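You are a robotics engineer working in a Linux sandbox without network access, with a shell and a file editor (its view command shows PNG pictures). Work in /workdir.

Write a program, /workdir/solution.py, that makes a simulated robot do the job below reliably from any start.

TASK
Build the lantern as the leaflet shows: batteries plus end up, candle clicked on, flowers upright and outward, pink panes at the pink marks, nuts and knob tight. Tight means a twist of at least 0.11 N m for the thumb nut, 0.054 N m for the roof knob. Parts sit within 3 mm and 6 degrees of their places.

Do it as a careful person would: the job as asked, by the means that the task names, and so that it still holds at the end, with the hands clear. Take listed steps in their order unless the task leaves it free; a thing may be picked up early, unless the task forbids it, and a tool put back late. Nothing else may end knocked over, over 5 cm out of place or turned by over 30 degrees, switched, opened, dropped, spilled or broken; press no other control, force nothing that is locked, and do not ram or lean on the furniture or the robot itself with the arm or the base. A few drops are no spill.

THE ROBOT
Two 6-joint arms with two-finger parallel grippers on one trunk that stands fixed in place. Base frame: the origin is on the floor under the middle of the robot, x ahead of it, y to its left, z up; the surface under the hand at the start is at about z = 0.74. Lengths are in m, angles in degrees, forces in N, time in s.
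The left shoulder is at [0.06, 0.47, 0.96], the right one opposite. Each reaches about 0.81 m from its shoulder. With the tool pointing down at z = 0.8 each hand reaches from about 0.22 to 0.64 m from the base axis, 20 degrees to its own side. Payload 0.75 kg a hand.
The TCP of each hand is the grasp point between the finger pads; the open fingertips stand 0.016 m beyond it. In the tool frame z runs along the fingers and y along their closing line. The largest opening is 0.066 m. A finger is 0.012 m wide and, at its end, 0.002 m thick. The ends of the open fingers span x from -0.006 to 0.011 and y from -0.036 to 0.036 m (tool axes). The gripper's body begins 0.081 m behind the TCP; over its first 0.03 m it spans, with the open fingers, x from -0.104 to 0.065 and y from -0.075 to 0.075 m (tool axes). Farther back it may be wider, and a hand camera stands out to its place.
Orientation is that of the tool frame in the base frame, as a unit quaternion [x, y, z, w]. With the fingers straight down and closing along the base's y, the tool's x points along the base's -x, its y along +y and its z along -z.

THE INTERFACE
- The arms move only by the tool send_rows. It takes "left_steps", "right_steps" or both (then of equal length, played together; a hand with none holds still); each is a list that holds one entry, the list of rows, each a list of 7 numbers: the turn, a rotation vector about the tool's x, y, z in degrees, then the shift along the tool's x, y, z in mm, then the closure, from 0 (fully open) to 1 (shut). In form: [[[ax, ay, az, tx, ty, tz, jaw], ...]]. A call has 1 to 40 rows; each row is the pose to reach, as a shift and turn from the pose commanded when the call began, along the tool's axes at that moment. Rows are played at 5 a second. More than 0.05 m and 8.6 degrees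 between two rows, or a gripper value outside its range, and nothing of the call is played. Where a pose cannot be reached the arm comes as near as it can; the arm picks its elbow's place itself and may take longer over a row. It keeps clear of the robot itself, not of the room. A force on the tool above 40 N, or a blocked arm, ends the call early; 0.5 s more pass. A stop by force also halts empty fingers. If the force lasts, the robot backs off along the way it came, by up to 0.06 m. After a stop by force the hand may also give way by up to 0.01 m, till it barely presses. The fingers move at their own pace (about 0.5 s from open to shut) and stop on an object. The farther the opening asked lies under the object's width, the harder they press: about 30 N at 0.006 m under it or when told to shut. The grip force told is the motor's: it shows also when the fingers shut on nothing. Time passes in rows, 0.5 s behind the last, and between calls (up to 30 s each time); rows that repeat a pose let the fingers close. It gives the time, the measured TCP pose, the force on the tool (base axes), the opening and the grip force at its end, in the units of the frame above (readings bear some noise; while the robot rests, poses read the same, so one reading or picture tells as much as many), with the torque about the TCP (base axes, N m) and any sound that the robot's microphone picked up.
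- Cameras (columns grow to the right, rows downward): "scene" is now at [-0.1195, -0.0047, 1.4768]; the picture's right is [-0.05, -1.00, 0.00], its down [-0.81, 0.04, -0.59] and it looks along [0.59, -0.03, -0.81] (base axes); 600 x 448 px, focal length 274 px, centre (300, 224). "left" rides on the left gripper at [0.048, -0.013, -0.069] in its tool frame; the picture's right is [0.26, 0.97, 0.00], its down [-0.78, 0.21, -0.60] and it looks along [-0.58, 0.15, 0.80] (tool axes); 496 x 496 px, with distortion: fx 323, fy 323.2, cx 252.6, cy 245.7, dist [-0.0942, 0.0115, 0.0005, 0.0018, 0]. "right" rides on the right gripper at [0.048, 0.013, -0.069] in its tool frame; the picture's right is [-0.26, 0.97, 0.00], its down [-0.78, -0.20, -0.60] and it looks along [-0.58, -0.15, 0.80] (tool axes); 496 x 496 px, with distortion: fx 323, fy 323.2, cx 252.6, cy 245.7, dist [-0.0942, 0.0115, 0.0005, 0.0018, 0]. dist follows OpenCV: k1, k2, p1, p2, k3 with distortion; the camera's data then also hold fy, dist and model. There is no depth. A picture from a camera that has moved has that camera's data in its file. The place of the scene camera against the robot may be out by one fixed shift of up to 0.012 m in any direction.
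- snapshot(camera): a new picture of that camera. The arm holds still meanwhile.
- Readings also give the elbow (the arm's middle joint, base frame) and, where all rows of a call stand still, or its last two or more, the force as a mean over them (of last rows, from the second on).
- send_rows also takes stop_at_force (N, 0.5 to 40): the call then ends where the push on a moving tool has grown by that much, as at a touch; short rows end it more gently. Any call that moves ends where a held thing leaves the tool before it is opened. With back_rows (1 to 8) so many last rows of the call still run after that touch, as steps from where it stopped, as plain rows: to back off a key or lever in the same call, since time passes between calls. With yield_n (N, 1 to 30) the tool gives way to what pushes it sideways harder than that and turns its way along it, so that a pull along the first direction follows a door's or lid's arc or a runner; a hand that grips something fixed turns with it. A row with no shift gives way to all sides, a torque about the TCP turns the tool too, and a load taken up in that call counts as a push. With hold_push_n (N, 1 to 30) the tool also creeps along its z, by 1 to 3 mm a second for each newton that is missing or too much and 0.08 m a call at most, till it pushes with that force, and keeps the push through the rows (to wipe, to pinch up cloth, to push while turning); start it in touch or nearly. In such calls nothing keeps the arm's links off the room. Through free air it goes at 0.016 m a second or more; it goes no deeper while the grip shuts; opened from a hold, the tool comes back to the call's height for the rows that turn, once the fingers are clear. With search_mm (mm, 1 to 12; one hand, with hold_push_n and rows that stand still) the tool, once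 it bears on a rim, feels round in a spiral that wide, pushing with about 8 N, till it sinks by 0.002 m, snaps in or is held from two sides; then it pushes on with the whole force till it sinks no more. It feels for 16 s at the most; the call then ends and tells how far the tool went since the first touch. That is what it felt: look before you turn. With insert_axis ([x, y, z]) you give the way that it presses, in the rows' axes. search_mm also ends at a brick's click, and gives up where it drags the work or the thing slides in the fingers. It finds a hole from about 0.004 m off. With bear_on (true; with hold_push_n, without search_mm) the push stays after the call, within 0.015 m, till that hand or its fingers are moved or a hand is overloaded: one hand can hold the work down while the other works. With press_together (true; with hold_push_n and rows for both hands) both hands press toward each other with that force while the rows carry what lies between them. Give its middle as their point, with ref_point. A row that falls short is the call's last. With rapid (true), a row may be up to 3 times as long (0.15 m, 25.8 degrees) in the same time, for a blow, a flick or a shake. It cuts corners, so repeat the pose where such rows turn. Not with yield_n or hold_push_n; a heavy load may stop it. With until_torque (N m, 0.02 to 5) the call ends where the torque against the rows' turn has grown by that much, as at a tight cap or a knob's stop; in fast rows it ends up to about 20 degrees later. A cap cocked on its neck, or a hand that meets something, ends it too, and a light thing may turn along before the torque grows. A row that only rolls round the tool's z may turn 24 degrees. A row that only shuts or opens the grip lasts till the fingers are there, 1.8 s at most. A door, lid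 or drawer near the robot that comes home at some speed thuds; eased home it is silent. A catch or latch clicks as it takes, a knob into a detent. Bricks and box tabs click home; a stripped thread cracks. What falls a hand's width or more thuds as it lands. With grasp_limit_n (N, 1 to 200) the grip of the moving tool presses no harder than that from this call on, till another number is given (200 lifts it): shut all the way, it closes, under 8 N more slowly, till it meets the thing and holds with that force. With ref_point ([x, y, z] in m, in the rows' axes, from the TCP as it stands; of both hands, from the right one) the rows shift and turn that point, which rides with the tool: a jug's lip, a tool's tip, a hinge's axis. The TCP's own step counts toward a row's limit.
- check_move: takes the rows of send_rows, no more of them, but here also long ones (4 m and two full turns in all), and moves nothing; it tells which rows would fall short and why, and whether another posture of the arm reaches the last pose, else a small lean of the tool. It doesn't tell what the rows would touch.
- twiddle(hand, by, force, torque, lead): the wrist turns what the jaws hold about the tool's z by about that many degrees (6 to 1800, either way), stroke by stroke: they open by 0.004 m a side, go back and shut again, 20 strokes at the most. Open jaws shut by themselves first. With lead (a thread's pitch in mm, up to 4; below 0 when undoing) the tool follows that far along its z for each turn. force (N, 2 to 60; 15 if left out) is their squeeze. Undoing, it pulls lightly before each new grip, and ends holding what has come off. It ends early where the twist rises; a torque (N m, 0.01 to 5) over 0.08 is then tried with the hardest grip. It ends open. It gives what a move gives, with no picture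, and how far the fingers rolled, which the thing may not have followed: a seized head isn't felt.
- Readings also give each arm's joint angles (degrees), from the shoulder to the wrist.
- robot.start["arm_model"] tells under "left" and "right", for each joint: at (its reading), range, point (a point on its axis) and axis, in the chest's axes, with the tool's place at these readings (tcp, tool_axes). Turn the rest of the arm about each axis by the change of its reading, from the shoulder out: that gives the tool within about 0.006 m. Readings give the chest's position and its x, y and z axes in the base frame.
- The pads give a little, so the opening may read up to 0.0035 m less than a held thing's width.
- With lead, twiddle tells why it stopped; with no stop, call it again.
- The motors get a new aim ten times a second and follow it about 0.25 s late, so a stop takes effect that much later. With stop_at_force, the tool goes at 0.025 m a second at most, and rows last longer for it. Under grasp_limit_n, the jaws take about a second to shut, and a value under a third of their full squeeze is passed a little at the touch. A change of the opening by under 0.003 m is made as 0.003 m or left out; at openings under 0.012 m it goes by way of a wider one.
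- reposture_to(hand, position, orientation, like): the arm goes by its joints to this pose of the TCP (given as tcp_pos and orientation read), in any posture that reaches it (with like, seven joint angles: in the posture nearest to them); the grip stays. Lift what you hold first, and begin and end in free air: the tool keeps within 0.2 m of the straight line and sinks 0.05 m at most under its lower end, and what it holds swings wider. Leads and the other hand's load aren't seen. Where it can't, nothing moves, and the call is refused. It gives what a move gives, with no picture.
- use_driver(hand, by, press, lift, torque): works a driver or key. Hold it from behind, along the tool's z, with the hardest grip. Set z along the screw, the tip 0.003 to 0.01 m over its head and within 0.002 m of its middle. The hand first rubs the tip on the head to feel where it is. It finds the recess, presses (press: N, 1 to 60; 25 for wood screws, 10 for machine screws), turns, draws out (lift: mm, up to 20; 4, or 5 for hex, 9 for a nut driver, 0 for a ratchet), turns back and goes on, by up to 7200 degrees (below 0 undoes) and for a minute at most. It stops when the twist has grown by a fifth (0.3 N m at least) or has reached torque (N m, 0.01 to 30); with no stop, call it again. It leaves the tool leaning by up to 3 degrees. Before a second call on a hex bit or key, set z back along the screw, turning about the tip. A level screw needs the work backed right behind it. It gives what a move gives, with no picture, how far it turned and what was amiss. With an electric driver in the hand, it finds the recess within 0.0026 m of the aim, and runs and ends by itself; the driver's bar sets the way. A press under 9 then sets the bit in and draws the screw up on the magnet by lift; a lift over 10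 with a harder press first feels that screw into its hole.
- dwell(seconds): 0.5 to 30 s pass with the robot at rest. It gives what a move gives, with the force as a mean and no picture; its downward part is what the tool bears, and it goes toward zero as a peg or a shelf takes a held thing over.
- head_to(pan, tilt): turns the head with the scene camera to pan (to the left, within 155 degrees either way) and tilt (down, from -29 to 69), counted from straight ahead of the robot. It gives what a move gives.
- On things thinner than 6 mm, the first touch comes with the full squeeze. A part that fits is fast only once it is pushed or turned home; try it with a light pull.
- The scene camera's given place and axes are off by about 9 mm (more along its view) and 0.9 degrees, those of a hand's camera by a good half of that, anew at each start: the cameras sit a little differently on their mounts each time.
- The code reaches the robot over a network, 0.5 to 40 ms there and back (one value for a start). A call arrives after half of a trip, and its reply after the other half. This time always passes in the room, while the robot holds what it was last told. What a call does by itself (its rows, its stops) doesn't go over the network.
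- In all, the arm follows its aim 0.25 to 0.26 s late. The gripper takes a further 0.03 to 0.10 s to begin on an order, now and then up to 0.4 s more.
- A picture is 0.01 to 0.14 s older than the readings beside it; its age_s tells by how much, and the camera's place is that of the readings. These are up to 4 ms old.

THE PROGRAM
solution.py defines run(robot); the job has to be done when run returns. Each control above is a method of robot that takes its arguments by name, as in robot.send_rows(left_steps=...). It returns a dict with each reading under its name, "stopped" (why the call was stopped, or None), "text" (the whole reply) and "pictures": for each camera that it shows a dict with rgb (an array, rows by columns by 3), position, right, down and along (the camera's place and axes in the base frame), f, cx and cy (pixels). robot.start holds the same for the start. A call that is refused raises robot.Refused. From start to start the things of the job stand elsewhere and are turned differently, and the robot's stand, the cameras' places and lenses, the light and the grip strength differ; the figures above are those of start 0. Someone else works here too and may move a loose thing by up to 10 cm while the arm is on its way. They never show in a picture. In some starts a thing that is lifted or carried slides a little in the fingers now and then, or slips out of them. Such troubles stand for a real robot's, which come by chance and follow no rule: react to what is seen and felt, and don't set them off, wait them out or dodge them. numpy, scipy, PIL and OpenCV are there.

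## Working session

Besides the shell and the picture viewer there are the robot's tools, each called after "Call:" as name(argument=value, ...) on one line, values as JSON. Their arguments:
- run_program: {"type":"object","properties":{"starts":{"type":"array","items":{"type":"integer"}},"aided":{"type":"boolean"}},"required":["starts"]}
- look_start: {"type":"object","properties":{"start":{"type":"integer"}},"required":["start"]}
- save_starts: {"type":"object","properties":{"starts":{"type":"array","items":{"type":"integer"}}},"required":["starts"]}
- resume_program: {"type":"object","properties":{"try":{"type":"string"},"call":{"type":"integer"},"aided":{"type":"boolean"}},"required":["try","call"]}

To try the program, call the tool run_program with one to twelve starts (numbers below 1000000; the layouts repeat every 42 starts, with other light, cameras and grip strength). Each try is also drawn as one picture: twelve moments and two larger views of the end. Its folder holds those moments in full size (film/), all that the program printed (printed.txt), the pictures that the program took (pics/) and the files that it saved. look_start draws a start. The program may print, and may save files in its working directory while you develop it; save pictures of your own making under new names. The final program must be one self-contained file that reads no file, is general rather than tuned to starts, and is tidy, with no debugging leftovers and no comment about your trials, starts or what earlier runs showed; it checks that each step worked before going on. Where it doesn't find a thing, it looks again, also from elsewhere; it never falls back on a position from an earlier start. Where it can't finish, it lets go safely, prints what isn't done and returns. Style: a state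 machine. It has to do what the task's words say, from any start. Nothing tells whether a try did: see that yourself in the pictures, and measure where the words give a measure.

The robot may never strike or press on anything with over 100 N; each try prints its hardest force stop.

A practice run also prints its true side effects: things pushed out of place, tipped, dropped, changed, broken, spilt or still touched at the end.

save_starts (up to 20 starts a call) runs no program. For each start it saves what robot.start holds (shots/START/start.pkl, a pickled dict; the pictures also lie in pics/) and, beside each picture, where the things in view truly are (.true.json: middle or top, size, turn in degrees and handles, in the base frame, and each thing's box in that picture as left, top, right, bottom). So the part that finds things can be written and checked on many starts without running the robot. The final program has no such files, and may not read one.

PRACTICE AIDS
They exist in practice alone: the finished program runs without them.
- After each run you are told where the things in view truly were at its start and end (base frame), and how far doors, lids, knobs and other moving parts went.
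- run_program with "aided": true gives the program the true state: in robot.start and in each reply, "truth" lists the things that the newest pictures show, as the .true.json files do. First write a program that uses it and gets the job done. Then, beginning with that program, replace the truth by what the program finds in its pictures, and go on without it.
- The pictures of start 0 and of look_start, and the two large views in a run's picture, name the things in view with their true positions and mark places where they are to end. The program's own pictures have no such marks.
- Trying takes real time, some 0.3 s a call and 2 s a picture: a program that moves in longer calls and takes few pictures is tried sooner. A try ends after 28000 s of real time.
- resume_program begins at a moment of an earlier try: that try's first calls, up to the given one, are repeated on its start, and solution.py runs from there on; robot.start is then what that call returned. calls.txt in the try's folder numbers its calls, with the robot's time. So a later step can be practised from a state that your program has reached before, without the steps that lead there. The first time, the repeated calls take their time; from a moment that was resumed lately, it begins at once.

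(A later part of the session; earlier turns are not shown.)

```bash
cd /workdir; sed -n 505,640p runs/046_start195/printed.txt | cut -c1-220; ls runs/046_start195 | head -30; ls runs/046_start195 | wc -l
```

```text
[1005] choose 
  time 2790 cpu 114
[1005] inspect thumb nut
  seen [-204. -223.    7.] [(' nut', 77, 98, 2, 0), (' nut', 77, 98, 2, 0), (' nut', 77, 98, 2, 0), (' nut', 40, 97, 1, 179)]
[1013] plan thumb nut
  chain 1.91 place right 7
[1013] pick thumb nut
  before grasp 0.76 119 [ 0.28  0.29 -0.01  0.01  0.29 -0.01]
  approach miss [ 1.09  0.5  -0.34]
  gap 21.4 of 22.6
  in hand [0.74] [ 0.17 -0.05 -0.12  0.19 -1.76  0.21]  [14.76 15.35 -2.97]
[1022] plan thumb nut
  chain 0.53 place right 7
[1022] place thumb nut
   !! call 1024 stopped: stopped in row 36 (right hand): the held thing left the tool; the commanded pose is now the measured one
Trouble: the thumb nut slipped out of the fingers
[1024] recover thumb nut
[1024] search thumb nut
  seen [-144.  -32.   20.] [('knob', 24, 47, 0, 0), ('knob', 29, 42, 0, 179), (' nut', 34, 19, 0, 0), (' nut', 37, 15, 1, 179)]
  seen [-144.   16.   20.] [('knob', 33, 47, 0, 90), ('knob', 30, 44, 0, 0), (' nut', 34, 12, 0, 179), ('knob', 21, 47, 0, 90)]
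  seen [ -60. -152.    6.] [(' nut', 79, 48, 2, 0), (' nut', 69, 51, 2, 179), ('knob', 42, 68, 1, 0), (' nut', 34, 58, 1, 90)]
  searched 2 2 []
[1034] choose thumb nut
  time 2831 cpu 118
[1034] inspect thumb nut
  seen [-155. -251.    7.] []
Trouble: the thumb nut is not where it was
[1040] recover thumb nut
[1040] verify thumb nut
  seat (array([], dtype=float64), array([ 0.,  0., -2.,  0.,  0.,  0.]))
  seat (array([0.03, 0.24]), array([-0.72, -0.4 ,  9.77, -0.59, -1.54, -0.  ]))
Trouble: the thumb nut is not in its place
[1048] recover thumb nut
[1048] search thumb nut
  seen [-216. -332.   -5.] [(' nut', 48, 100, 2, 90), (' nut', 49, 100, 2, 90), (' nut', 44, 89, 1, 90), (' nut', 44, 89, 1, 90)]
  searched 2 4 []
[1056] choose thumb nut
  time 2864 cpu 124
[1056] inspect thumb nut
  seen [-153. -248.   11.] [(' nut', 85, 100, 2, 0), (' nut', 36, 88, 1, 179), (' nut', 30, 98, 0, 91), (' nut', 23, 84, 0, 89)]
[1062] plan thumb nut
  chain 1.96 place right 7
[1062] pick thumb nut
  before grasp 0.84 123 [-0.85 -0.05  0.    0.22  0.01  0.  ]
  approach miss [-0.55  0.06  0.03]
  gap 21.4 of 22.6
  in hand [0.74] [-0.52  0.37  0.31  0.19 -0.09 -0.15]  [14.54 15.21 -3.11]
[1071] plan thumb nut
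  chain 0.53 place right 7
[1071] place thumb nut
  in hand [0.68 0.58] [ 0.25  0.14 -0.05 -0.06  0.08  0.04]  [14.59 15.09 -3.1 ]
  hover miss [ 0.02  0.56 -0.37] [1.99 0.94 0.  ]
  entered [ 1.9   1.01 -0.13]
  entered [ 0.35 -0.03 -3.8 ]
  down 3.0 [ 0.53 -0.   -0.81]
[1088] verify thumb nut
  seat (array([0.65, 0.76]), array([-0.24,  0.29,  6.03, -0.29,  0.21, -0.  ]))
  seated [-0.24  0.29  6.03 -0.29  0.21 -0.  ] base [15.47 13.96 -2.79]
[1090] screw thumb nut
  stroke right 457.5 120.0 40.0
  height 5.82 creep [ 0.46 -0.47] pull [-1.47 -0.63] aside [0.67 0.82] [16.12 13.54 -2.7 ]
  height 4.9 creep [-1.61 -6.9 ] pull [-1.53  3.57] aside [1.   0.95] [16.71  8.72 -5.17]
  height 4.67 creep [-0.03 -0.05] pull [-2.7   2.57] aside [0.99 1.1 ] [16.87  8.51 -5.14]
  height 3.74 creep [-3.17 -6.16] pull [-1.66  6.27] aside [1.06 0.89] [16.18  3.96 -7.54]
  height 3.16 creep [ 3.31 -0.77] pull [-5.3   5.99] aside [0.71 1.25] [17.29  2.19 -6.03]
  height 2.7 creep [-1.18 -1.57] pull [-5.2   6.08] aside [0.69 1.39] [16.61  1.4  -6.79]
  height 1.87 creep [-1.53 -3.64] pull [-4.25  6.78] aside [0.27 1.47] [15.94 -1.26 -7.74]
  height 1.47 creep [-0.36 -0.28] pull [-4.94  6.29] aside [0.81 1.42] [15.9  -1.52 -8.02]
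  height 0.74 creep [-3.46 -5.01] pull [-2.68  7.54] aside [0.54 1.14] [ 14.5   -5.15 -10.08]
  height 0.44 creep [ 2.41 -0.17] pull [-4.74  6.45] aside [0.98 0.97] [15.97 -6.5  -8.79]
  twist [ 0.   -0.04 -0.02 -0.   -0.04 -0.08 -0.06 -0.05 -0.03 -0.05 -0.  ] idle [ 0.01 -0.04 -0.02 -0.01 -0.03] height 0.4 [16.22 -6.85 -8.79]
  twist [ 0.    0.   -0.02  0.03 -0.05 -0.08 -0.04 -0.02 -0.07 -0.06  0.02] idle [ 0.01 -0.04 -0.02 -0.01 -0.03] height 0.25 [16.6  -7.29 -8.66]
  twist [ 0.   -0.04  0.   -0.01 -0.03 -0.03 -0.07  0.02  0.07  0.03  0.18] idle [ 0.01 -0.04 -0.02 -0.01 -0.03] height 0.24 [16.52 -7.62 -8.8 ]
  twist [0.   0.24 0.18 0.19 0.23 0.24 0.2  0.25 0.12 0.14 0.13] idle [ 0.01 -0.04 -0.02 -0.01 -0.03] height 0.22 [15.97 -8.13 -9.42]
  twist [0.   0.23 0.2  0.17 0.08 0.16 0.21 0.21 0.18 0.16 0.09] idle [ 0.01 -0.04 -0.02 -0.01 -0.03] height 0.19 [15.79 -8.24 -9.65]
[1299] advance thumb nut
[1299] choose 
  time 3708 cpu 139
[1299] inspect thumb nut
  seen [ -58. -153.    7.] [(' nut', 75, 96, 2, 0), (' nut', 70, 96, 2, 179), (' nut', 55, 86, 2, 0), ('knob', 22, 86, 0, 0)]
[1308] plan thumb nut
  chain 3.32 place right 7
[1308] pick thumb nut
  before grasp 0.58 134 [-0.55  0.47 -0.21 -0.04  0.31 -0.  ]
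  approach miss [1.26 1.39 1.93]
  gap 21.4 of 22.6
  in hand [0.48] [ 0.4  -0.28 -0.82  0.31 -0.89 -0.41]  [15.94 -7.89 -9.65]
[1320] plan thumb nut
  chain 0.37 place right 7
[1320] place thumb nut
  in hand [0.5  0.42] [-0.49  0.51  0.33 -0.14  0.23  0.31]  [15.9  -7.91 -9.64]
  hover miss [ 0.12 -0.53 -1.03] [-0.6  0.5  0. ]
  entered [-0.42  0.36 -6.37]
  down 3.0 [-0.64  0.41 -4.4 ]
[1334] verify thumb nut
  seat (array([0.57, 0.61]), array([-0.18,  0.87, -2.66, -0.3 , -0.28,  0.  ]))
  seat (array([0.7, 0.5]), array([-0.21,  0.42, -2.81, -0.28,  0.12, -0.  ]))
  seated [-0.21  0.42 -2.81 -0.28  0.12 -0.  ] base [15.75 -7.81 -9.56]
[1344] screw thumb nut
  stroke left 367.5 120.0 30.0
  twist [ 0.    0.04  0.    0.    0.01  0.01 -0.05 -0.02 -0.   -0.01 -0.03] idle [-0.02 -0.03  0.01 -0.    0.  ] height -2.39 [15.34 -7.81 -9.38]
  twist [ 0.    0.03  0.01  0.01  0.01 -0.    0.01 -0.01  0.06  0.01 -0.01] idle [-0.02 -0.03  0.01 -0.    0.  ] height -2.28 [14.86 -8.23 -8.99]
  twist [ 0.    0.05  0.03  0.05  0.03 -0.02 -0.01 -0.02 -0.03 -0.03  0.01] idle [-0.02 -0.03  0.01 -0.    0.  ] height -2.35 [14.9  -8.71 -8.83]
  twist [ 0.    0.07 -0.04  0.02  0.   -0.05 -0.04  0.02 -0.02  0.04 -0.03] idle [-0.02 -0.03  0.01 -0.    0.  ] height -2.25 [14.49 -9.36 -8.47]
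  twist [ 0.   -0.    0.02 -0.06 -0.   -0.02 -0.02 -0.01 -0.03  0.01  0.04] idle [-0.02 -0.03  0.01 -0.    0.  ] height -2.37 [14.05 -9.67 -8.19]
  twist [ 0.    0.03  0.01  0.05 -0.02 -0.01 -0.05 -0.03 -0.    0.02  0.03] idle [-0.02 -0.03  0.01 -0.    0.  ] height -2.33 [ 13.95 -10.44  -7.91]
  twist [ 0.    0.02  0.   -0.   -0.02 -0.04 -0.03 -0.03  0.02 -0.03  0.  ] idle [-0.02 -0.03  0.01 -0.    0.  ] height -2.65 [ 13.46 -10.79  -7.46]
  twist [ 0.    0.02  0.01  0.02 -0.04 -0.04 -0.02 -0.02 -0.02  0.03 -0.03] idle [-0.02 -0.03  0.01 -0.    0.  ] height -2.41 [ 12.92 -11.25  -7.17]
  twist [ 0.   -0.02 -0.    0.04 -0.02 -0.01 -0.02 -0.   -0.01 -0.01  0.  ] idle [-0.02 -0.03  0.01 -0.    0.  ] height -2.32 [ 12.58 -11.86  -6.75]
  twist [ 0.    0.02  0.01  0.04 -0.05  0.   -0.03 -0.01  0.02 -0.01 -0.02] idle [-0.02 -0.03  0.01 -0.    0.  ] height -2.48 [ 12.02 -12.43  -6.35]
  twist [ 0.   -0.01 -0.    0.03  0.02 -0.03 -0.06 -0.   -0.03 -0.02  0.  ] idle [-0.02 -0.03  0.01 -0.    0.  ] height -2.59 [ 11.2  -13.1   -5.65]
  twist [ 0.    0.03 -0.03 -0.01  0.01 -0.    0.01  0.01 -0.01  0.01  0.  ] idle [-0.02 -0.03  0.01 -0.    0.  ] height -2.56 [ 10.6  -13.53  -5.12]
Trouble: the thumb nut does not get tight
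[1543] recover thumb nut
[1545] verify thumb nut
  seat (array([0.6 , 0.67]), array([ 0.29,  0.54, -2.6 , -0.09, -0.05,  0.  ]))
  seat (array([0.76, 0.52]), array([ 0.01,  0.08, -2.51,  0.23, -0.28,  0.  ]))
  seated [ 0.01  0.08 -2.51  0.23 -0.28  0.  ] base [ 10.68 -13.75  -5.15]
[1556] screw thumb nut
  stroke right 472.5 127.5 30.0
  twist [ 0.   -0.01 -0.01 -0.02 -0.03 -0.07 -0.03 -0.05 -0.02 -0.03 -0.01] idle [ 0.01  0.01 -0.03  0.03  0.07] height -2.96 [ 11.58 -14.3   -5.95]
  twist [ 0.    0.02 -0.01 -0.02  0.04 -0.04 -0.07 -0.06 -0.05  0.01 -0.02] idle [ 0.01  0.01 -0.03  0.03  0.07] height -2.91 [ 11.91 -14.8   -5.83]
  twist [ 0.   -0.04 -0.02 -0.07 -0.04 -0.04 -0.02 -0.04 -0.01 -0.05 -0.03] idle [ 0.01  0.01 -0.03  0.03  0.07] height -3.0 [ 12.38 -14.48  -6.03]
  twist [ 0.   -0.   -0.   -0.04 -0.03 -0.04 -0.07 -0.01 -0.04  0.02  0.02] idle [ 0.01  0.01 -0.03  0.03  0.07] height -2.85 [ 12.95 -14.59  -6.22]
  twist [ 0.   -0.02 -0.01 -0.05  0.02 -0.04 -0.03 -0.03 -0.04 -0.02 -0.03] idle [ 0.01  0.01 -0.03  0.03  0.07] height -2.94 [ 13.31 -14.48  -6.52]
  twist [ 0.   -0.04 -0.02 -0.05 -0.01 -0.08 -0.01 -0.01 -0.04  0.02  0.02] idle [ 0.01  0.01 -0.03  0.03  0.07] height -2.84 [ 13.5  -14.47  -6.64]
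  twist [ 0.    0.01 -0.02 -0.03 -0.05 -0.06  0.   -0.05 -0.01 -0.04  0.01] idle [ 0.01  0.01 -0.03  0.03  0.07] height -2.87 [ 13.93 -14.28  -6.77]
  twist [ 0.   -0.02 -0.   -0.05 -0.05 -0.03 -0.03 -0.06 -0.01  0.   -0.  ] idle [ 0.01  0.01 -0.03  0.03  0.07] height -2.77 [ 14.25 -14.09  -7.  ]
  twist [ 0.    0.01  0.01 -0.01 -0.06 -0.06 -0.08 -0.06 -0.05 -0.03 -0.04] idle [ 0.01  0.01 -0.03  0.03  0.07] height -2.86 [ 14.42 -13.93  -7.19]
  twist [ 0.   -0.05  0.02  0.01 -0.04 -0.05  0.01 -0.04 -0.05 -0.03 -0.01] idle [ 0.01  0.01 -0.03  0.03  0.07] height -2.79 [ 14.91 -13.9   -7.47]
  twist [ 0.   -0.04  0.01  0.   -0.07 -0.06  0.02 -0.03  0.01 -0.04  0.05] idle [ 0.01  0.01 -0.03  0.03  0.07] height -2.84 [ 15.19 -13.58  -7.71]
  twist [ 0.   -0.07 -0.05 -0.02 -0.01 -0.01 -0.06 -0.03 -0.03 -0.03 -0.08] idle [ 0.01  0.01 -0.03  0.03  0.07] height -2.87 [ 15.39 -13.61  -7.87]
Trouble: the thumb nut does not get tight
[1756] recover thumb nut
[1758] verify thumb nut
  seat (array([0.63, 0.64]), array([ 0.16,  1.2 , -2.76, -0.35, -0.22,  0.  ]))
calls.txt
ck1005.pkl
ck1013.pkl
ck1022.pkl
ck1024.pkl
ck1034.pkl
ck1040.pkl
ck1048.pkl
ck105.pkl
ck1056.pkl
ck1062.pkl
ck1071.pkl
ck1088.pkl
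ck1090.pkl
ck1299.pkl
ck1308.pkl
ck1320.pkl
ck1334.pkl
ck1344.pkl
ck141.pkl
ck1545.pkl
ck1556.pkl
ck1758.pkl
ck1769.pkl
ck182.pkl
ck1969.pkl
ck1980.pkl
ck216.pkl
ck2180.pkl
ck2191.pkl
1308
```

```bash
cd /workdir; grep -n -i "nut" runs/046_start200/printed.txt | head -90 | cut -c1-220
```

```text
14:  seen [-164.  -84.    6.] [(' nut', 82, 98, 3, 0), (' nut', 56, 95, 3, 179), ('knob', 40, 76, 3, 0), (' nut', 22, 91, 0, 90)]
15:  seen [ -80. -316.    6.] [('knob', 68, 95, 3, 0), (' nut', 42, 98, 3, 0), (' nut', 30, 95, 1, 90), (' nut', 27, 99, 1, 89)]
16:  seen [-216. -284.   -5.] [(' nut', 46, 77, 2, 90), (' nut', 44, 77, 1, 89), (' nut', 35, 84, 1, 0), ('knob', 36, 76, 1, 0)]
17:  seen [-240. -168.   -5.] [(' nut', 80, 70, 1, 0), (' nut', 60, 63, 1, 179), ('knob', 41, 72, 1, 0), (' nut', 26, 94, 0, 89)]
18:  seen [-224. -224.   -5.] [(' nut', 64, 38, 2, 0), (' nut', 52, 53, 2, 179), ('knob', 46, 67, 2, 32), ('knob', 46, 58, 2, 12)]
19:  seen [ -68. -304.    6.] [(' nut', 79, 0, 2, 0), (' nut', 40, 100, 2, 89), (' nut', 41, 91, 2, 89), ('knob', 63, 0, 3, 0)]
20:  seen [ -92. -304.    6.] [(' nut', 41, 91, 2, 89), (' nut', 40, 95, 2, 89), (' nut', 40, 92, 2, 90), (' nut', 36, 93, 1, 90)]
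21:  seen [-208. -268.   -5.] [(' nut', 42, 88, 1, 89), (' nut', 47, 64, 2, 38), ('knob', 38, 79, 2, 13), (' nut', 39, 69, 1, 89)]
22:  seen [-228. -296.   -5.] [(' nut', 33, 100, 0, 0), ('knob', 39, 65, 1, 179), ('knob', 30, 64, 0, 89), ('knob', 36, 31, 1, 0)]
23:  seen [-152.  -96.    6.] [(' nut', 85, 0, 3, 0), ('knob', 35, 90, 1, 0), (' nut', 27, 92, 1, 89), (' nut', 23, 72, 1, 90)]
24:  seen [-204. -280.    6.] [(' nut', 47, 63, 2, 39), (' nut', 47, 64, 2, 37), (' nut', 32, 85, 1, 179), ('knob', 37, 68, 1, 39)]
25:  seen [-252. -156.   -5.] [(' nut', 80, 70, 1, 0), (' nut', 60, 63, 1, 179), ('knob', 41, 88, 1, 0), (' nut', 27, 97, 0, 89)]
28:  seen [-232. -156.   -5.] [(' nut', 76, 66, 3, 0), (' nut', 56, 72, 3, 179), ('knob', 39, 77, 2, 0), (' nut', 32, 65, 1, 90)]
473:[803] inspect thumb nut
474:  seen [-164.  -85.    7.] [(' nut', 86, 69, 2, 0), (' nut', 86, 69, 2, 0), (' nut', 43, 79, 1, 179), ('knob', 35, 79, 1, 0)]
475:[811] plan thumb nut
477:[811] pick thumb nut
482:[820] plan thumb nut
484:[820] place thumb nut
489:[834] verify thumb nut
492:[836] screw thumb nut
493:[836] slide thumb nut
500:[851] screw thumb nut
519:[1155] advance thumb nut
526:[1169] inspect thumb nut
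527:  seen [-238. -166.   -4.] [(' nut', 77, 100, 2, 0), (' nut', 78, 100, 2, 0), (' nut', 39, 100, 1, 179), ('knob', 26, 98, 0, 0)]
528:[1176] plan thumb nut
530:[1176] pick thumb nut
535:[1185] plan thumb nut
537:[1185] place thumb nut
542:[1204] verify thumb nut
545:[1206] screw thumb nut
562:[1426] advance thumb nut
571:[1442] inspect thumb nut
572:  seen [-218. -276.    8.] [(' nut', 53, 56, 2, 89), (' nut', 61, 0, 2, 90), ('knob', 20, 70, 0, 90), ('knob', 24, 55, 0, 90)]
573:[1451] plan thumb nut
575:[1451] pick thumb nut
580:[1460] plan thumb nut
582:[1460] place thumb nut
587:[1476] verify thumb nut
591:[1486] screw thumb nut
605:Trouble: the thumb nut does not get tight
606:[1685] recover thumb nut
607:[1687] verify thumb nut
611:[1698] screw thumb nut
625:Trouble: the thumb nut does not get tight
626:[1896] recover thumb nut
627:[1898] verify thumb nut
631:[1909] screw thumb nut
645:Trouble: the thumb nut does not get tight
646:[2107] recover thumb nut
647:[2109] verify thumb nut
651:[2119] screw thumb nut
665:Trouble: the thumb nut does not get tight
666:[2318] recover thumb nut
667:[2320] verify thumb nut
671:[2331] screw thumb nut
685:Trouble: the thumb nut does not get tight
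686:[2529] recover thumb nut
687:[2531] verify thumb nut
691:[2542] screw thumb nut
703:[2697] recover thumb nut
704:[2700] verify thumb nut
708:[2710] screw thumb nut
722:Trouble: the thumb nut does not get tight
723:[2909] recover thumb nut
724:[2911] verify thumb nut
728:[2921] screw thumb nut
742:Trouble: the thumb nut does not get tight
743:[3120] recover thumb nut
744:[3122] verify thumb nut
748:[3132] screw thumb nut
762:Trouble: the thumb nut does not get tight
763:[3331] recover thumb nut
764:[3333] verify thumb nut
768:[3343] screw thumb nut
782:Trouble: the thumb nut does not get tight
783:[3542] give_up thumb nut
784:[3543] finish thumb nut
785:Not done: thumb nut, thumb nut, roof, roof knob
```

```bash
cd /workdir; sed -n 562,595p runs/046_start200/printed.txt | cut -c1-220; sed -n 1,32p runs/046_start200/printed.txt | cut -c1-200; cat src/s58_find.py
```

```text
[1426] advance thumb nut
[1426] slide 
  approach miss [-1.14 -0.29 -0.66]
  drawn [ 13.49 -15.79  -0.08  -0.61  -0.11  -1.41] [0. 0. 0. 0. 0. 0.] [ -6.2 -11.1   3.2]
  drawn [ 14.64 -15.48   0.42  -1.05  -0.62  -1.58] [-9.44 11.05  0.    0.    0.    0.99] [ -2.6 -11.7   3.3]
  drawn [-0.44  3.33 -0.44 -0.36 -0.49 -0.47] [-18.73  20.82   0.     0.     0.     2.09] [-2.5 -8.9  1.2]
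  slid [-20.33   8.42   0.  ] [-22.09  12.43   0.17]
[1442] choose 
  time 4231 cpu 141
[1442] inspect thumb nut
  seen [-218. -276.    8.] [(' nut', 53, 56, 2, 89), (' nut', 61, 0, 2, 90), ('knob', 20, 70, 0, 90), ('knob', 24, 55, 0, 90)]
[1451] plan thumb nut
  chain 3.45 place right 7
[1451] pick thumb nut
  before grasp 0.38 111 [-0.28 -0.05  0.03  0.01  0.53 -0.57]
  approach miss [-0.13 -0.29 -0.84]
  gap 21.3 of 22.6
  in hand [0.46] [-0.17  0.13  0.05 -0.04  0.11  0.2 ]  [-22.28  12.36   0.17]
[1460] plan thumb nut
  chain 0.7 place right 7
[1460] place thumb nut
  in hand [0.55 0.68] [-0.01  0.1  -0.02 -0.01 -0.26  0.07]  [-22.18  12.12   0.15]
  hover miss [0.26 0.24 1.95] [-0.17  0.59  0.  ]
  entered [ 0.48  2.34 -3.15]
  down 3.0 [ 0.    0.55 -3.59]
[1476] verify thumb nut
  seat (array([0.63, 0.69]), array([-0.54,  0.59, -2.81,  0.09,  0.36,  0.  ]))
  seat (array([0.77, 0.6 ]), array([-0.09,  0.76, -2.71, -0.39,  0.12,  0.  ]))
  seated [-0.09  0.76 -2.71 -0.39  0.12  0.  ] base [-22.22  12.28   0.11]
[1486] screw thumb nut
  stroke left 375.0 127.5 30.0
  twist [ 0.    0.   -0.01  0.04 -0.03 -0.02  0.03  0.03  0.01  0.05  0.05] idle [-0.01  0.01 -0.02 -0.01  0.02] height -2.7 [-22.61  13.39   0.07]
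  twist [ 0.    0.01  0.03  0.02 -0.01 -0.02 -0.03  0.03  0.    0.02  0.04] idle [-0.01  0.01 -0.02 -0.01  0.02] height -2.58 [-22.03  13.1   -0.62]
  twist [ 0.    0.01 -0.01 -0.03 -0.01 -0.03 -0.01 -0.    0.03 -0.01  0.03] idle [-0.01  0.01 -0.02 -0.01  0.02] height -2.61 [-22.03  13.17  -0.7 ]
[0] locate_kit 
leaflet 0.7 [169.75  61.03  -0.23  -0.05   0.37  -8.18]
[4] calibrate 
  cal left {'kit': 69, 'racks': 70, 'base': 70}
  cal left {'kit': 71, 'racks': 77, 'base': 72}
  cal left {'kit': 68, 'racks': 85, 'base': 69}
  cal right {'kit': 75, 'racks': 88, 'base': 72}
  cal right {'kit': 73, 'racks': 85, 'base': 73}
  cal right {'kit': 61, 'racks': 75, 'base': 70}
[24] search 
  seen [-172.  128.   14.] [('roof', 68, 96, 3, 0), ('roof', 12, 90, 0, 130), ('roof', 12, 88, 0, 129), ('roof', 11, 75, 0, 129)]
  seen [ -76. -236.   14.] [('ndle', 55, 95, 3, 0), ('ndle', 21, 64, 0, 90), ('ndle', 21, 62, 0, 90), ('ndle', 16, 69, 0, 89)]
  seen [   0. -420.    3.] [('lder', 72, 69, 3, 0), ('lder', 72, 69, 3, 0), ('lder', 72, 70, 3, 0), ('lder', 40, 70, 3, 0)]
  seen [-164.  -84.    6.] [(' nut', 82, 98, 3, 0), (' nut', 56, 95, 3, 179), ('knob', 40, 76, 3, 0), (' nut', 22, 91, 0, 90)]
  seen [ -80. -316.    6.] [('knob', 68, 95, 3, 0), (' nut', 42, 98, 3, 0), (' nut', 30, 95, 1, 90), (' nut', 27, 99, 1, 89)]
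  seen [-216. -284.   -5.] [(' nut', 46, 77, 2, 90), (' nut', 44, 77, 1, 89), (' nut', 35, 84, 1, 0), ('knob', 36, 76, 1, 0)]
  seen [-240. -168.   -5.] [(' nut', 80, 70, 1, 0), (' nut', 60, 63, 1, 179), ('knob', 41, 72, 1, 0), (' nut', 26, 94, 0, 89)]
  seen [-224. -224.   -5.] [(' nut', 64, 38, 2, 0), (' nut', 52, 53, 2, 179), ('knob', 46, 67, 2, 32), ('knob', 46, 58, 2, 12)]
  seen [ -68. -304.    6.] [(' nut', 79, 0, 2, 0), (' nut', 40, 100, 2, 89), (' nut', 41, 91, 2, 89), ('knob', 63, 0, 3, 0)]
  seen [ -92. -304.    6.] [(' nut', 41, 91, 2, 89), (' nut', 40, 95, 2, 89), (' nut', 40, 92, 2, 90), (' nut', 36, 93, 1, 90)]
  seen [-208. -268.   -5.] [(' nut', 42, 88, 1, 89), (' nut', 47, 64, 2, 38), ('knob', 38, 79, 2, 13), (' nut', 39, 69, 1, 89)]
  seen [-228. -296.   -5.] [(' nut', 33, 100, 0, 0), ('knob', 39, 65, 1, 179), ('knob', 30, 64, 0, 89), ('knob', 36, 31, 1, 0)]
  seen [-152.  -96.    6.] [(' nut', 85, 0, 3, 0), ('knob', 35, 90, 1, 0), (' nut', 27, 92, 1, 89), (' nut', 23, 72, 1, 90)]
  seen [-204. -280.    6.] [(' nut', 47, 63, 2, 39), (' nut', 47, 64, 2, 37), (' nut', 32, 85, 1, 179), ('knob', 37, 68, 1, 39)]
  seen [-252. -156.   -5.] [(' nut', 80, 70, 1, 0), (' nut', 60, 63, 1, 179), ('knob', 41, 88, 1, 0), (' nut', 27, 97, 0, 89)]
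  seen [-124. -308.    7.] [('tery', 80, 99, 3, 0), ('tery', 74, 23, 3, 179), ('tery', 24, 40, 1, 90), ('tery', 30, 0, 1, 89)]
  seen [-192.  280.    7.] [('tery', 76, 94, 3, 0), ('tery', 71, 19, 3, 179), ('tery', 34, 42, 1, 90), ('tery', 27, 54, 1, 89)]
  seen [-232. -156.   -5.] [(' nut', 76, 66, 3, 0), (' nut', 56, 72, 3, 179), ('knob', 39, 77, 2, 0), (' nut', 32, 65, 1, 90)]
  searched 6 16 []
[64] choose 
  time 176 cpu 27
[64] inspect battery holder
from s57_eyes import *


# ---------------------------------------------------------------- finding loose parts

CELL = 4.0
LOOK_ALIKES = (ROOF,), (FRAME,), (CANDLE,), (POST,), (HOLDER,), (PANES[0],), (PANES[1],), (NUT, KNOB), (BATTERY,)


def clear_of(points, things):
    """Which of the points lie in none of the things."""
    free = np.ones(len(points), bool)
    for shape, T in things:
        local = apply(inverse(T), points)
        for planes, _, middle, radius in shape.solids:
            k = np.flatnonzero(length(local - middle) < radius)
            free[k] &= (local[k] @ planes[:, :3].T + planes[:, 3]).max(1) > 0
    return free


def find_kit(picture):
    """The kit's pose in the robot's frame, and whether the scene picture bears it out; the picture gets its pose in the kit's frame."""
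    group = [(racks_shape(), np.eye(4)), (BASE.shape, np.eye(4))] + [(part.shape, part.pose) for part in racked_parts()]
    fit = Fit([(picture, picture.told, [])], group)
    match = max((fit.solve(pose((x, y, MAT_HEIGHT)), spread((25, 25, 6), (0.7, 0.7, 1.5))) for x in (440, 520) for y in (-90, -10, 70)),
                key=lambda match: match.share)
    picture.camera = inverse(match.pose) @ picture.told
    return pose(np.r_[match.pose[:2, 3], MAT_HEIGHT], rot_z(rot_log(match.pose[:3, :3])[2])), match.share > 0.4


def find_leaflet(picture):
    """The leaflet as things to keep clear of: where the picture shows it, or else wherever it could stand."""
    shape = leaflet_shape()
    fit = Fit([(picture, picture.camera, [])], [(shape, np.eye(4))])
    match = max((fit.solve(pose((195, y, 0), rot_z(yaw * DEG)), spread((25, 35, 0.5), (0.1, 0.5, 5)), 6)
                 for y in (-50, 10, 70) for yaw in (-10, 10)), key=lambda match: match.share)
    note("leaflet", match.share, show(offset(match.pose, np.eye(4))))
    return [(shape, match.pose)] if match.share > 0.5 else [(shape, pose((165, y, 0))) for y in (-80, 80)]


class Sighting:
    """A guess at what lies somewhere and how, with the share of its edges and of its colours that the pictures bear out."""

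    def __init__(self, kind, prior, cov, cost):
        self.kind, self.prior, self.cov, self.cost = kind, prior, cov, cost
        self.pose, self.edges, self.colour, self.views, self.merit = prior, 0.0, 0.0, 0, -1.0

    def take(self, match, colour):
        self.pose, self.edges, self.colour, self.views = match.pose, match.share, colour, int((match.shares > 0.35).sum())
        self.merit = match.merit + 0.4 * colour - self.cost

    @property
    def likely(self):
        return self.edges > 0.42 and self.colour > (0.25 if self.edges > 0.72 else 0.4) and self.edges + 0.4 * self.colour > 0.7


class Finder:
    """Finds loose parts: colours say where to look, and edges say what lies there and how."""

    def __init__(self, cell, eyes):
        self.cell, self.eyes = cell, eyes
        x, y = np.meshgrid(np.arange(-252, 210, CELL), np.arange(-500, 490, CELL), indexing="ij")
        self.grid, self.grid_size = np.c_[x.ravel(), y.ravel(), 0 * x.ravel()], x.shape

    def floor(self, points):
        """The height of what is under the points: table, mat, racks or the base's deck."""
        cell, z = self.cell, np.full(len(points), TABLE)
        for solids, T in ((cell.ground[0].solids + cell.racks[0].solids, np.eye(4)), (BASE.shape.solids[:1], cell.base.pose)):
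            local = apply(inverse(T), points)[:, :2]
            for _, skin, _, _ in solids:
                over = ((local > skin.min(0)[:2]) & (local < skin.max(0)[:2])).all(1)
                z[over] = np.maximum(z[over], skin[:, 2].max())
        return z

    def blur(self, values, sigma):
        return cv2.GaussianBlur(np.float32(values).reshape(self.grid_size), (0, 0), sigma / CELL).ravel()

    def spots(self, kind, pictures):
        """Places where the pictures show a part's colours and nothing known accounts for them, the best first."""
        size = min(np.ptp(kind.shape.skin, axis=0).min() / 2, 14.0)
        points = self.grid + (self.floor(self.grid) + max(size, 5.0))[:, None] * UP
        votes = np.array([np.max([likeness(rgb, p.mat, colour) * (1, 0.6)[n] for n, colour in enumerate(kind.colours) if colour != "amber"], 0)
                          * p.inside(apply(inverse(p.camera), points)) for p in pictures for rgb in [p.colours(points)]])
        k = np.flatnonzero((votes.max(0) > 0.35) & clear_of(points + (18, 0, 0), self.cell.leaflet))
        things = self.cell.things()
        seen = np.array([p.shows(points[k], things, -2.5) for p in pictures])
        score = np.zeros(len(points))
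        score[k] = (votes[:, k] * seen).sum(0) / (seen.sum(0) + 0.6)
        score = self.blur(score ** 2, 0.55 * size + 1)
        found = []
        while score.max() > 0.04 and len(found) < 24:
            found.append((score.max(), points[score.argmax()]))
            score[length(points - found[-1][1]) < 0.7 * kind.radius + 8] = 0
        return found

    def guesses(self, kind, point):
        """The ways a part may rest near a point: flat, leaning on the mat's edge, or in its stand."""
        reach = 4.5 + 0.2 * kind.radius
        edges = [(np.pi, point[0] - MAT[0]), (0, MAT[1] - point[0]), (-np.pi / 2, point[1] - MAT[2]), (np.pi / 2, MAT[3] - point[1])]
        leaning = [(heading, lean * DEG) for heading, inside in edges if -kind.radius - 5 < inside < 8
                   for lean in ((7, 20, 33) if kind.radius > 20 else (20, 35, 50, 65))]
        for n, rest in enumerate(kind.rests):
            period = 360 // kind.turns if abs(rest[2, 2]) > 0.99 else 360
            yaws = np.arange(0, period, 30) * DEG if period > 30 else [0.0]
            for yaw, (heading, lean) in itertools.product(yaws, [(0, 0)] + leaning * (n == 0)):
                R = rot_z(heading) @ rot_y(lean) @ rot_z(yaw - heading) @ rest
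                skin = (kind.shape.skin - kind.middle) @ R.T + point * (1, 1, 0)
                highest = (self.floor(skin) - skin[:, 2]).max()
                J, tilt = lever(-R @ kind.middle), 6 if lean else 0.8
                cov = J @ spread((reach, reach, 2.5 if lean else 0.6), (tilt, tilt, 10 if len(yaws) > 1 else 0.1)) @ J.T
                for z in {round(highest, 1), round(highest if lean else self.floor(point[None])[0] - skin[:, 2].min(), 1)}:
                    yield Sighting(kind, pose(np.r_[point[:2], z] - R @ kind.middle, R), cov, 0.03 * (lean > 0) + 0.02 * (n > 0))
        for part in racked_parts():
            if part.kind is kind and length((part.middle - point)[:2]) < 50:
                yield Sighting(kind, part.pose, spread((1.5, 4, 0.5), (0.5, 2, 1)), -0.02)

    def painted(self, kind, T, views):
        """The share of a part's visible surface that has its colour; small areas of another colour count more."""
        right, whole = np.zeros((2, len(kind.colours)))
        for picture, camera, others in views:
            eye = apply(inverse(T), camera[:3, 3])
            for colour, middles, areas in kind.shape.patches:
                sight, n = unit(eye - middles), kind.colours.index(colour)
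                weight = np.sum(areas * sight, 1) * (np.sum(unit(areas) * sight, 1) > 0.25) * ~kind.shape.hides(eye, middles + 0.5 * sight)
                points = apply(T, middles[weight > 0])
                weight = weight[weight > 0] * picture.shows(points, others)
                right[n] += weight @ likeness(picture.colours(points), picture.mat, colour)
                whole[n] += weight.sum()
        return (right / np.maximum(whole, 1)) @ whole ** 0.3 / max((whole ** 0.3).sum(), 1)

    def views(self, point, radius, pictures, without):
        """The pieces of the three pictures that show a place best, with the things that may stand in the way."""
        around = point + cuboid(*[(-1, 0, 1)] * 3) * (radius + 12)
        core = point + cuboid((-1, 0, 1), (-1, 0, 1), (0, 1)) * 0.4 * radius
        things = [thing for thing in self.cell.things(without) if thing is not self.cell.ground]
        merits = [p.shows(core, things).mean() ** 2 / length(p.camera[:3, 3] - point) for p in pictures]
        views = []
        for k in np.argsort(merits)[::-1][:3]:
            if merits[k] > 3e-4:
                piece, eye = pictures[k].cut(around), pictures[k].camera[:3, 3]
                near = [(shape, T) for shape, T in things + piece.hands
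                        if shape.hides(apply(inverse(T), eye), apply(inverse(T), around), -0.5 * radius - 5).any()]
                piece.hands = []
                views.append((piece, piece.camera, near))
        return views

    def identify(self, kinds, point, pictures, without=(), hints=()):
        """The best sighting of one of the kinds near a point, or None if no picture shows the place."""
        views, sightings = self.views(point, max(kind.radius for kind in kinds), pictures, without), []
        for kind in kinds if views else ():
            fit = Fit(views, [(kind.shape, np.eye(4))], (0.7, 0.01))
            guesses = [hint for hint in hints if hint.kind is kind] + list(self.guesses(kind, point))
            for guess in guesses:
                match = fit.rough(guess.prior, guess.cov, 1, 600)
                guess.take(match, self.painted(kind, match.pose, views) if match.share > 0.25 else 0.0)
            for guess in sorted(guesses, key=lambda guess: -guess.merit)[:4]:
                match = fit.finish(guess.pose, guess.prior, guess.cov)
                guess.take(match, self.painted(kind, match.pose, views))
                sightings.append(guess)
        note("  seen", point.round(), [(s.kind.name[-4:], int(100 * s.edges), int(100 * s.colour), s.views, int(angle_between(s.pose[:3, 2], UP) / DEG)) for s in sorted(sightings, key=lambda s: -s.merit)[:4]])
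        return max(sightings, key=lambda sighting: sighting.merit, default=None)

    def detect(self, pictures, fresh, tried):
        """Gives a pose to each lost part that two pictures show; returns places that need a closer look.

        Spots that are on the list of those tried come last, and only if a fresh picture shows them.
        """
        cell, unsure = self.cell, []
        for group in LOOK_ALIKES:
            lost = [part for part in cell.lost() if part.kind in group]
            spots = [(sum(kinds is group and length(point - old) < 10 for kinds, old in tried), score, point)
                     for score, point in (self.spots(group[0], pictures) if lost else ())]
            budget = len(lost) + 7
            for tries, score, point in sorted(spots, key=lambda spot: spot[0]):
                things = cell.things()
                if lost and budget and any(p.shows(point[None] + 2 * UP, things, 0.0)[0] for p in (fresh if tries else pictures)):
                    budget -= 1
                    tried.append((group, point))
                    best = self.identify(group, point, pictures)
                    part = best and best.likely and next((part for part in lost if part.kind is best.kind), None)
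                    if part and best.views > 1:
                        part.pose = best.pose
                        lost.remove(part)
                    elif part or (best and best.colour > 0.65 and score > 0.12):
                        unsure.append((score + bool(part), point, group))
        return [point for _, point, group in sorted(unsure, key=lambda entry: -entry[0]) if any(part.kind in group for part in cell.lost())]

    def watch(self, target, points, elevation, avoid, **options):
        """A picture by the arm on the target's side or else by the other one, or None."""
        cell = self.cell
        for arm in cell.arms[::1 if target[1] + cell.kit[1, 3] > 0 else -1]:
            if not arm.held:
                cell.park(arm.partner)
            picture = self.eyes.watch(arm, target, points, elevation, avoid, **options)
            if picture:
                return picture.cut()
        return None

    def close_looks(self, target, points, elevations, seen_through=()):
        """Pictures of some points from nearby, each from another side."""
        pictures = []
        for elevation in elevations:
            picture = self.watch(target, points, elevation, [target - p.camera[:3, 3] for p in pictures], seen_through=seen_through)
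            pictures += [picture] * bool(picture)
        return pictures

    def search(self, wanted, near=None, pictures=()):
        """Looks over the table, first round the point near, until the wanted parts are all found or nothing is left unseen."""
        cell, pictures, tried, examined, done = self.cell, list(pictures), [], [], 0
        points = self.grid + (self.floor(self.grid) + 6)[:, None] * UP
        need = (clear_of(points, cell.things()) & (np.abs(points[:, 1]) < 450) & (points[:, 0] < 180)).astype(float)
        if near is not None:
            need *= 1 + 30 * np.exp(-(length((points - near)[:, :2]) / 120) ** 2)
        counted = 0
        for n in range(26):
            for picture in pictures[counted:]:
                need[picture.shows(points, cell.things())] *= 0.25
            counted, target = len(pictures), points[self.blur(need, 55).argmax()]
            weight = need * (length(points - target) < 150)
            marks = points[cell.random.choice(len(points), 50, p=weight / weight.sum())]
            picture = self.watch(target, marks, (78, 58)[n % 2], [], distances=(270, 320))
            pictures += [picture] * bool(picture)
            need[length(points - target) < 50] *= 0.5
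            if n % 2 and (near is not None or n > 4) and len(pictures) > done:
                unsure, done = self.detect(pictures, pictures[done:], tried), len(pictures)
                for point in [point for point in unsure if all(length(point - old) > 15 for old in examined)][:2]:
                    examined.append(point)
                    pictures += self.close_looks(point, point + ring(0, 0, 2, 14, 8), (60, 45))
                if len(pictures) > done:
                    self.detect(pictures, pictures[done:], tried)
                    done = len(pictures)
                if all(part.pose is not None for part in wanted):
                    break
        note("  searched", n + 1, len(pictures), [part.kind.name for part in cell.lost()])

    def inspect(self, part):
        """Looks at a loose part from two sides and finds its pose anew; if it is not there, it counts as lost."""
        kind, point = part.kind, part.middle
        group = next(group for group in LOOK_ALIKES if kind in group)
        marks = apply(part.pose, kind.shape.skin[::len(kind.shape.skin) // 24 + 1])
        pictures = self.close_looks(point, marks[marks[:, 2] > point[2] - 0.5 * kind.radius], (55, 40), [part])
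        J = lever(part.pose[:3, 3] - point)
        best = self.identify(group, point, pictures, [part], [Sighting(kind, part.pose, J @ spread(2, 4) @ J.T, 0.04)])
        part.pose = None
        if best and best.likely and self.cell.loose(best.kind):
            (part if best.kind is kind else self.cell.loose(best.kind)[0]).pose = best.pose
        return pictures

    def check_seat(self, part, goal, over):
        """The pose of a part that should be at most over above its seat, or None if it is not to be seen there."""
        cell, kind = self.cell, part.kind
        part.pose = shifted(goal.pose, over * UP)
        pictures = [self.eyes.look(arm) for arm in cell.arms if not cell.parked(arm)]
        marks = apply(part.pose, kind.shape.skin[::len(kind.shape.skin) // 40 + 1])
        marks = marks[marks[:, 2] >= np.percentile(marks[:, 2], 65)]
        for closer in (False, True):
            if closer:
                pictures = self.close_looks(marks.mean(0), np.vstack([marks, self.eyes.base_marks()]), (40, 25), [part])
            heights = np.arange(-2, over + (20 if closer else 6), 2.5) if pictures else ()
            matches = [self.eyes.measure(part, pictures, shifted(goal.pose, h * UP), spread(1, 2), 2) for h in heights]
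            match = max(matches, key=lambda match: match.merit, default=None)
            note("  seat", match and (match.shares, show(offset(match.pose, goal.pose))))
            if match and (match.share > 0.35 if closer else (match.shares > 0.45).sum() > 1
                          and length(offset(match.pose, goal.pose)[:3] - over * UP) < 2.2):
                return match.pose
        return None
```

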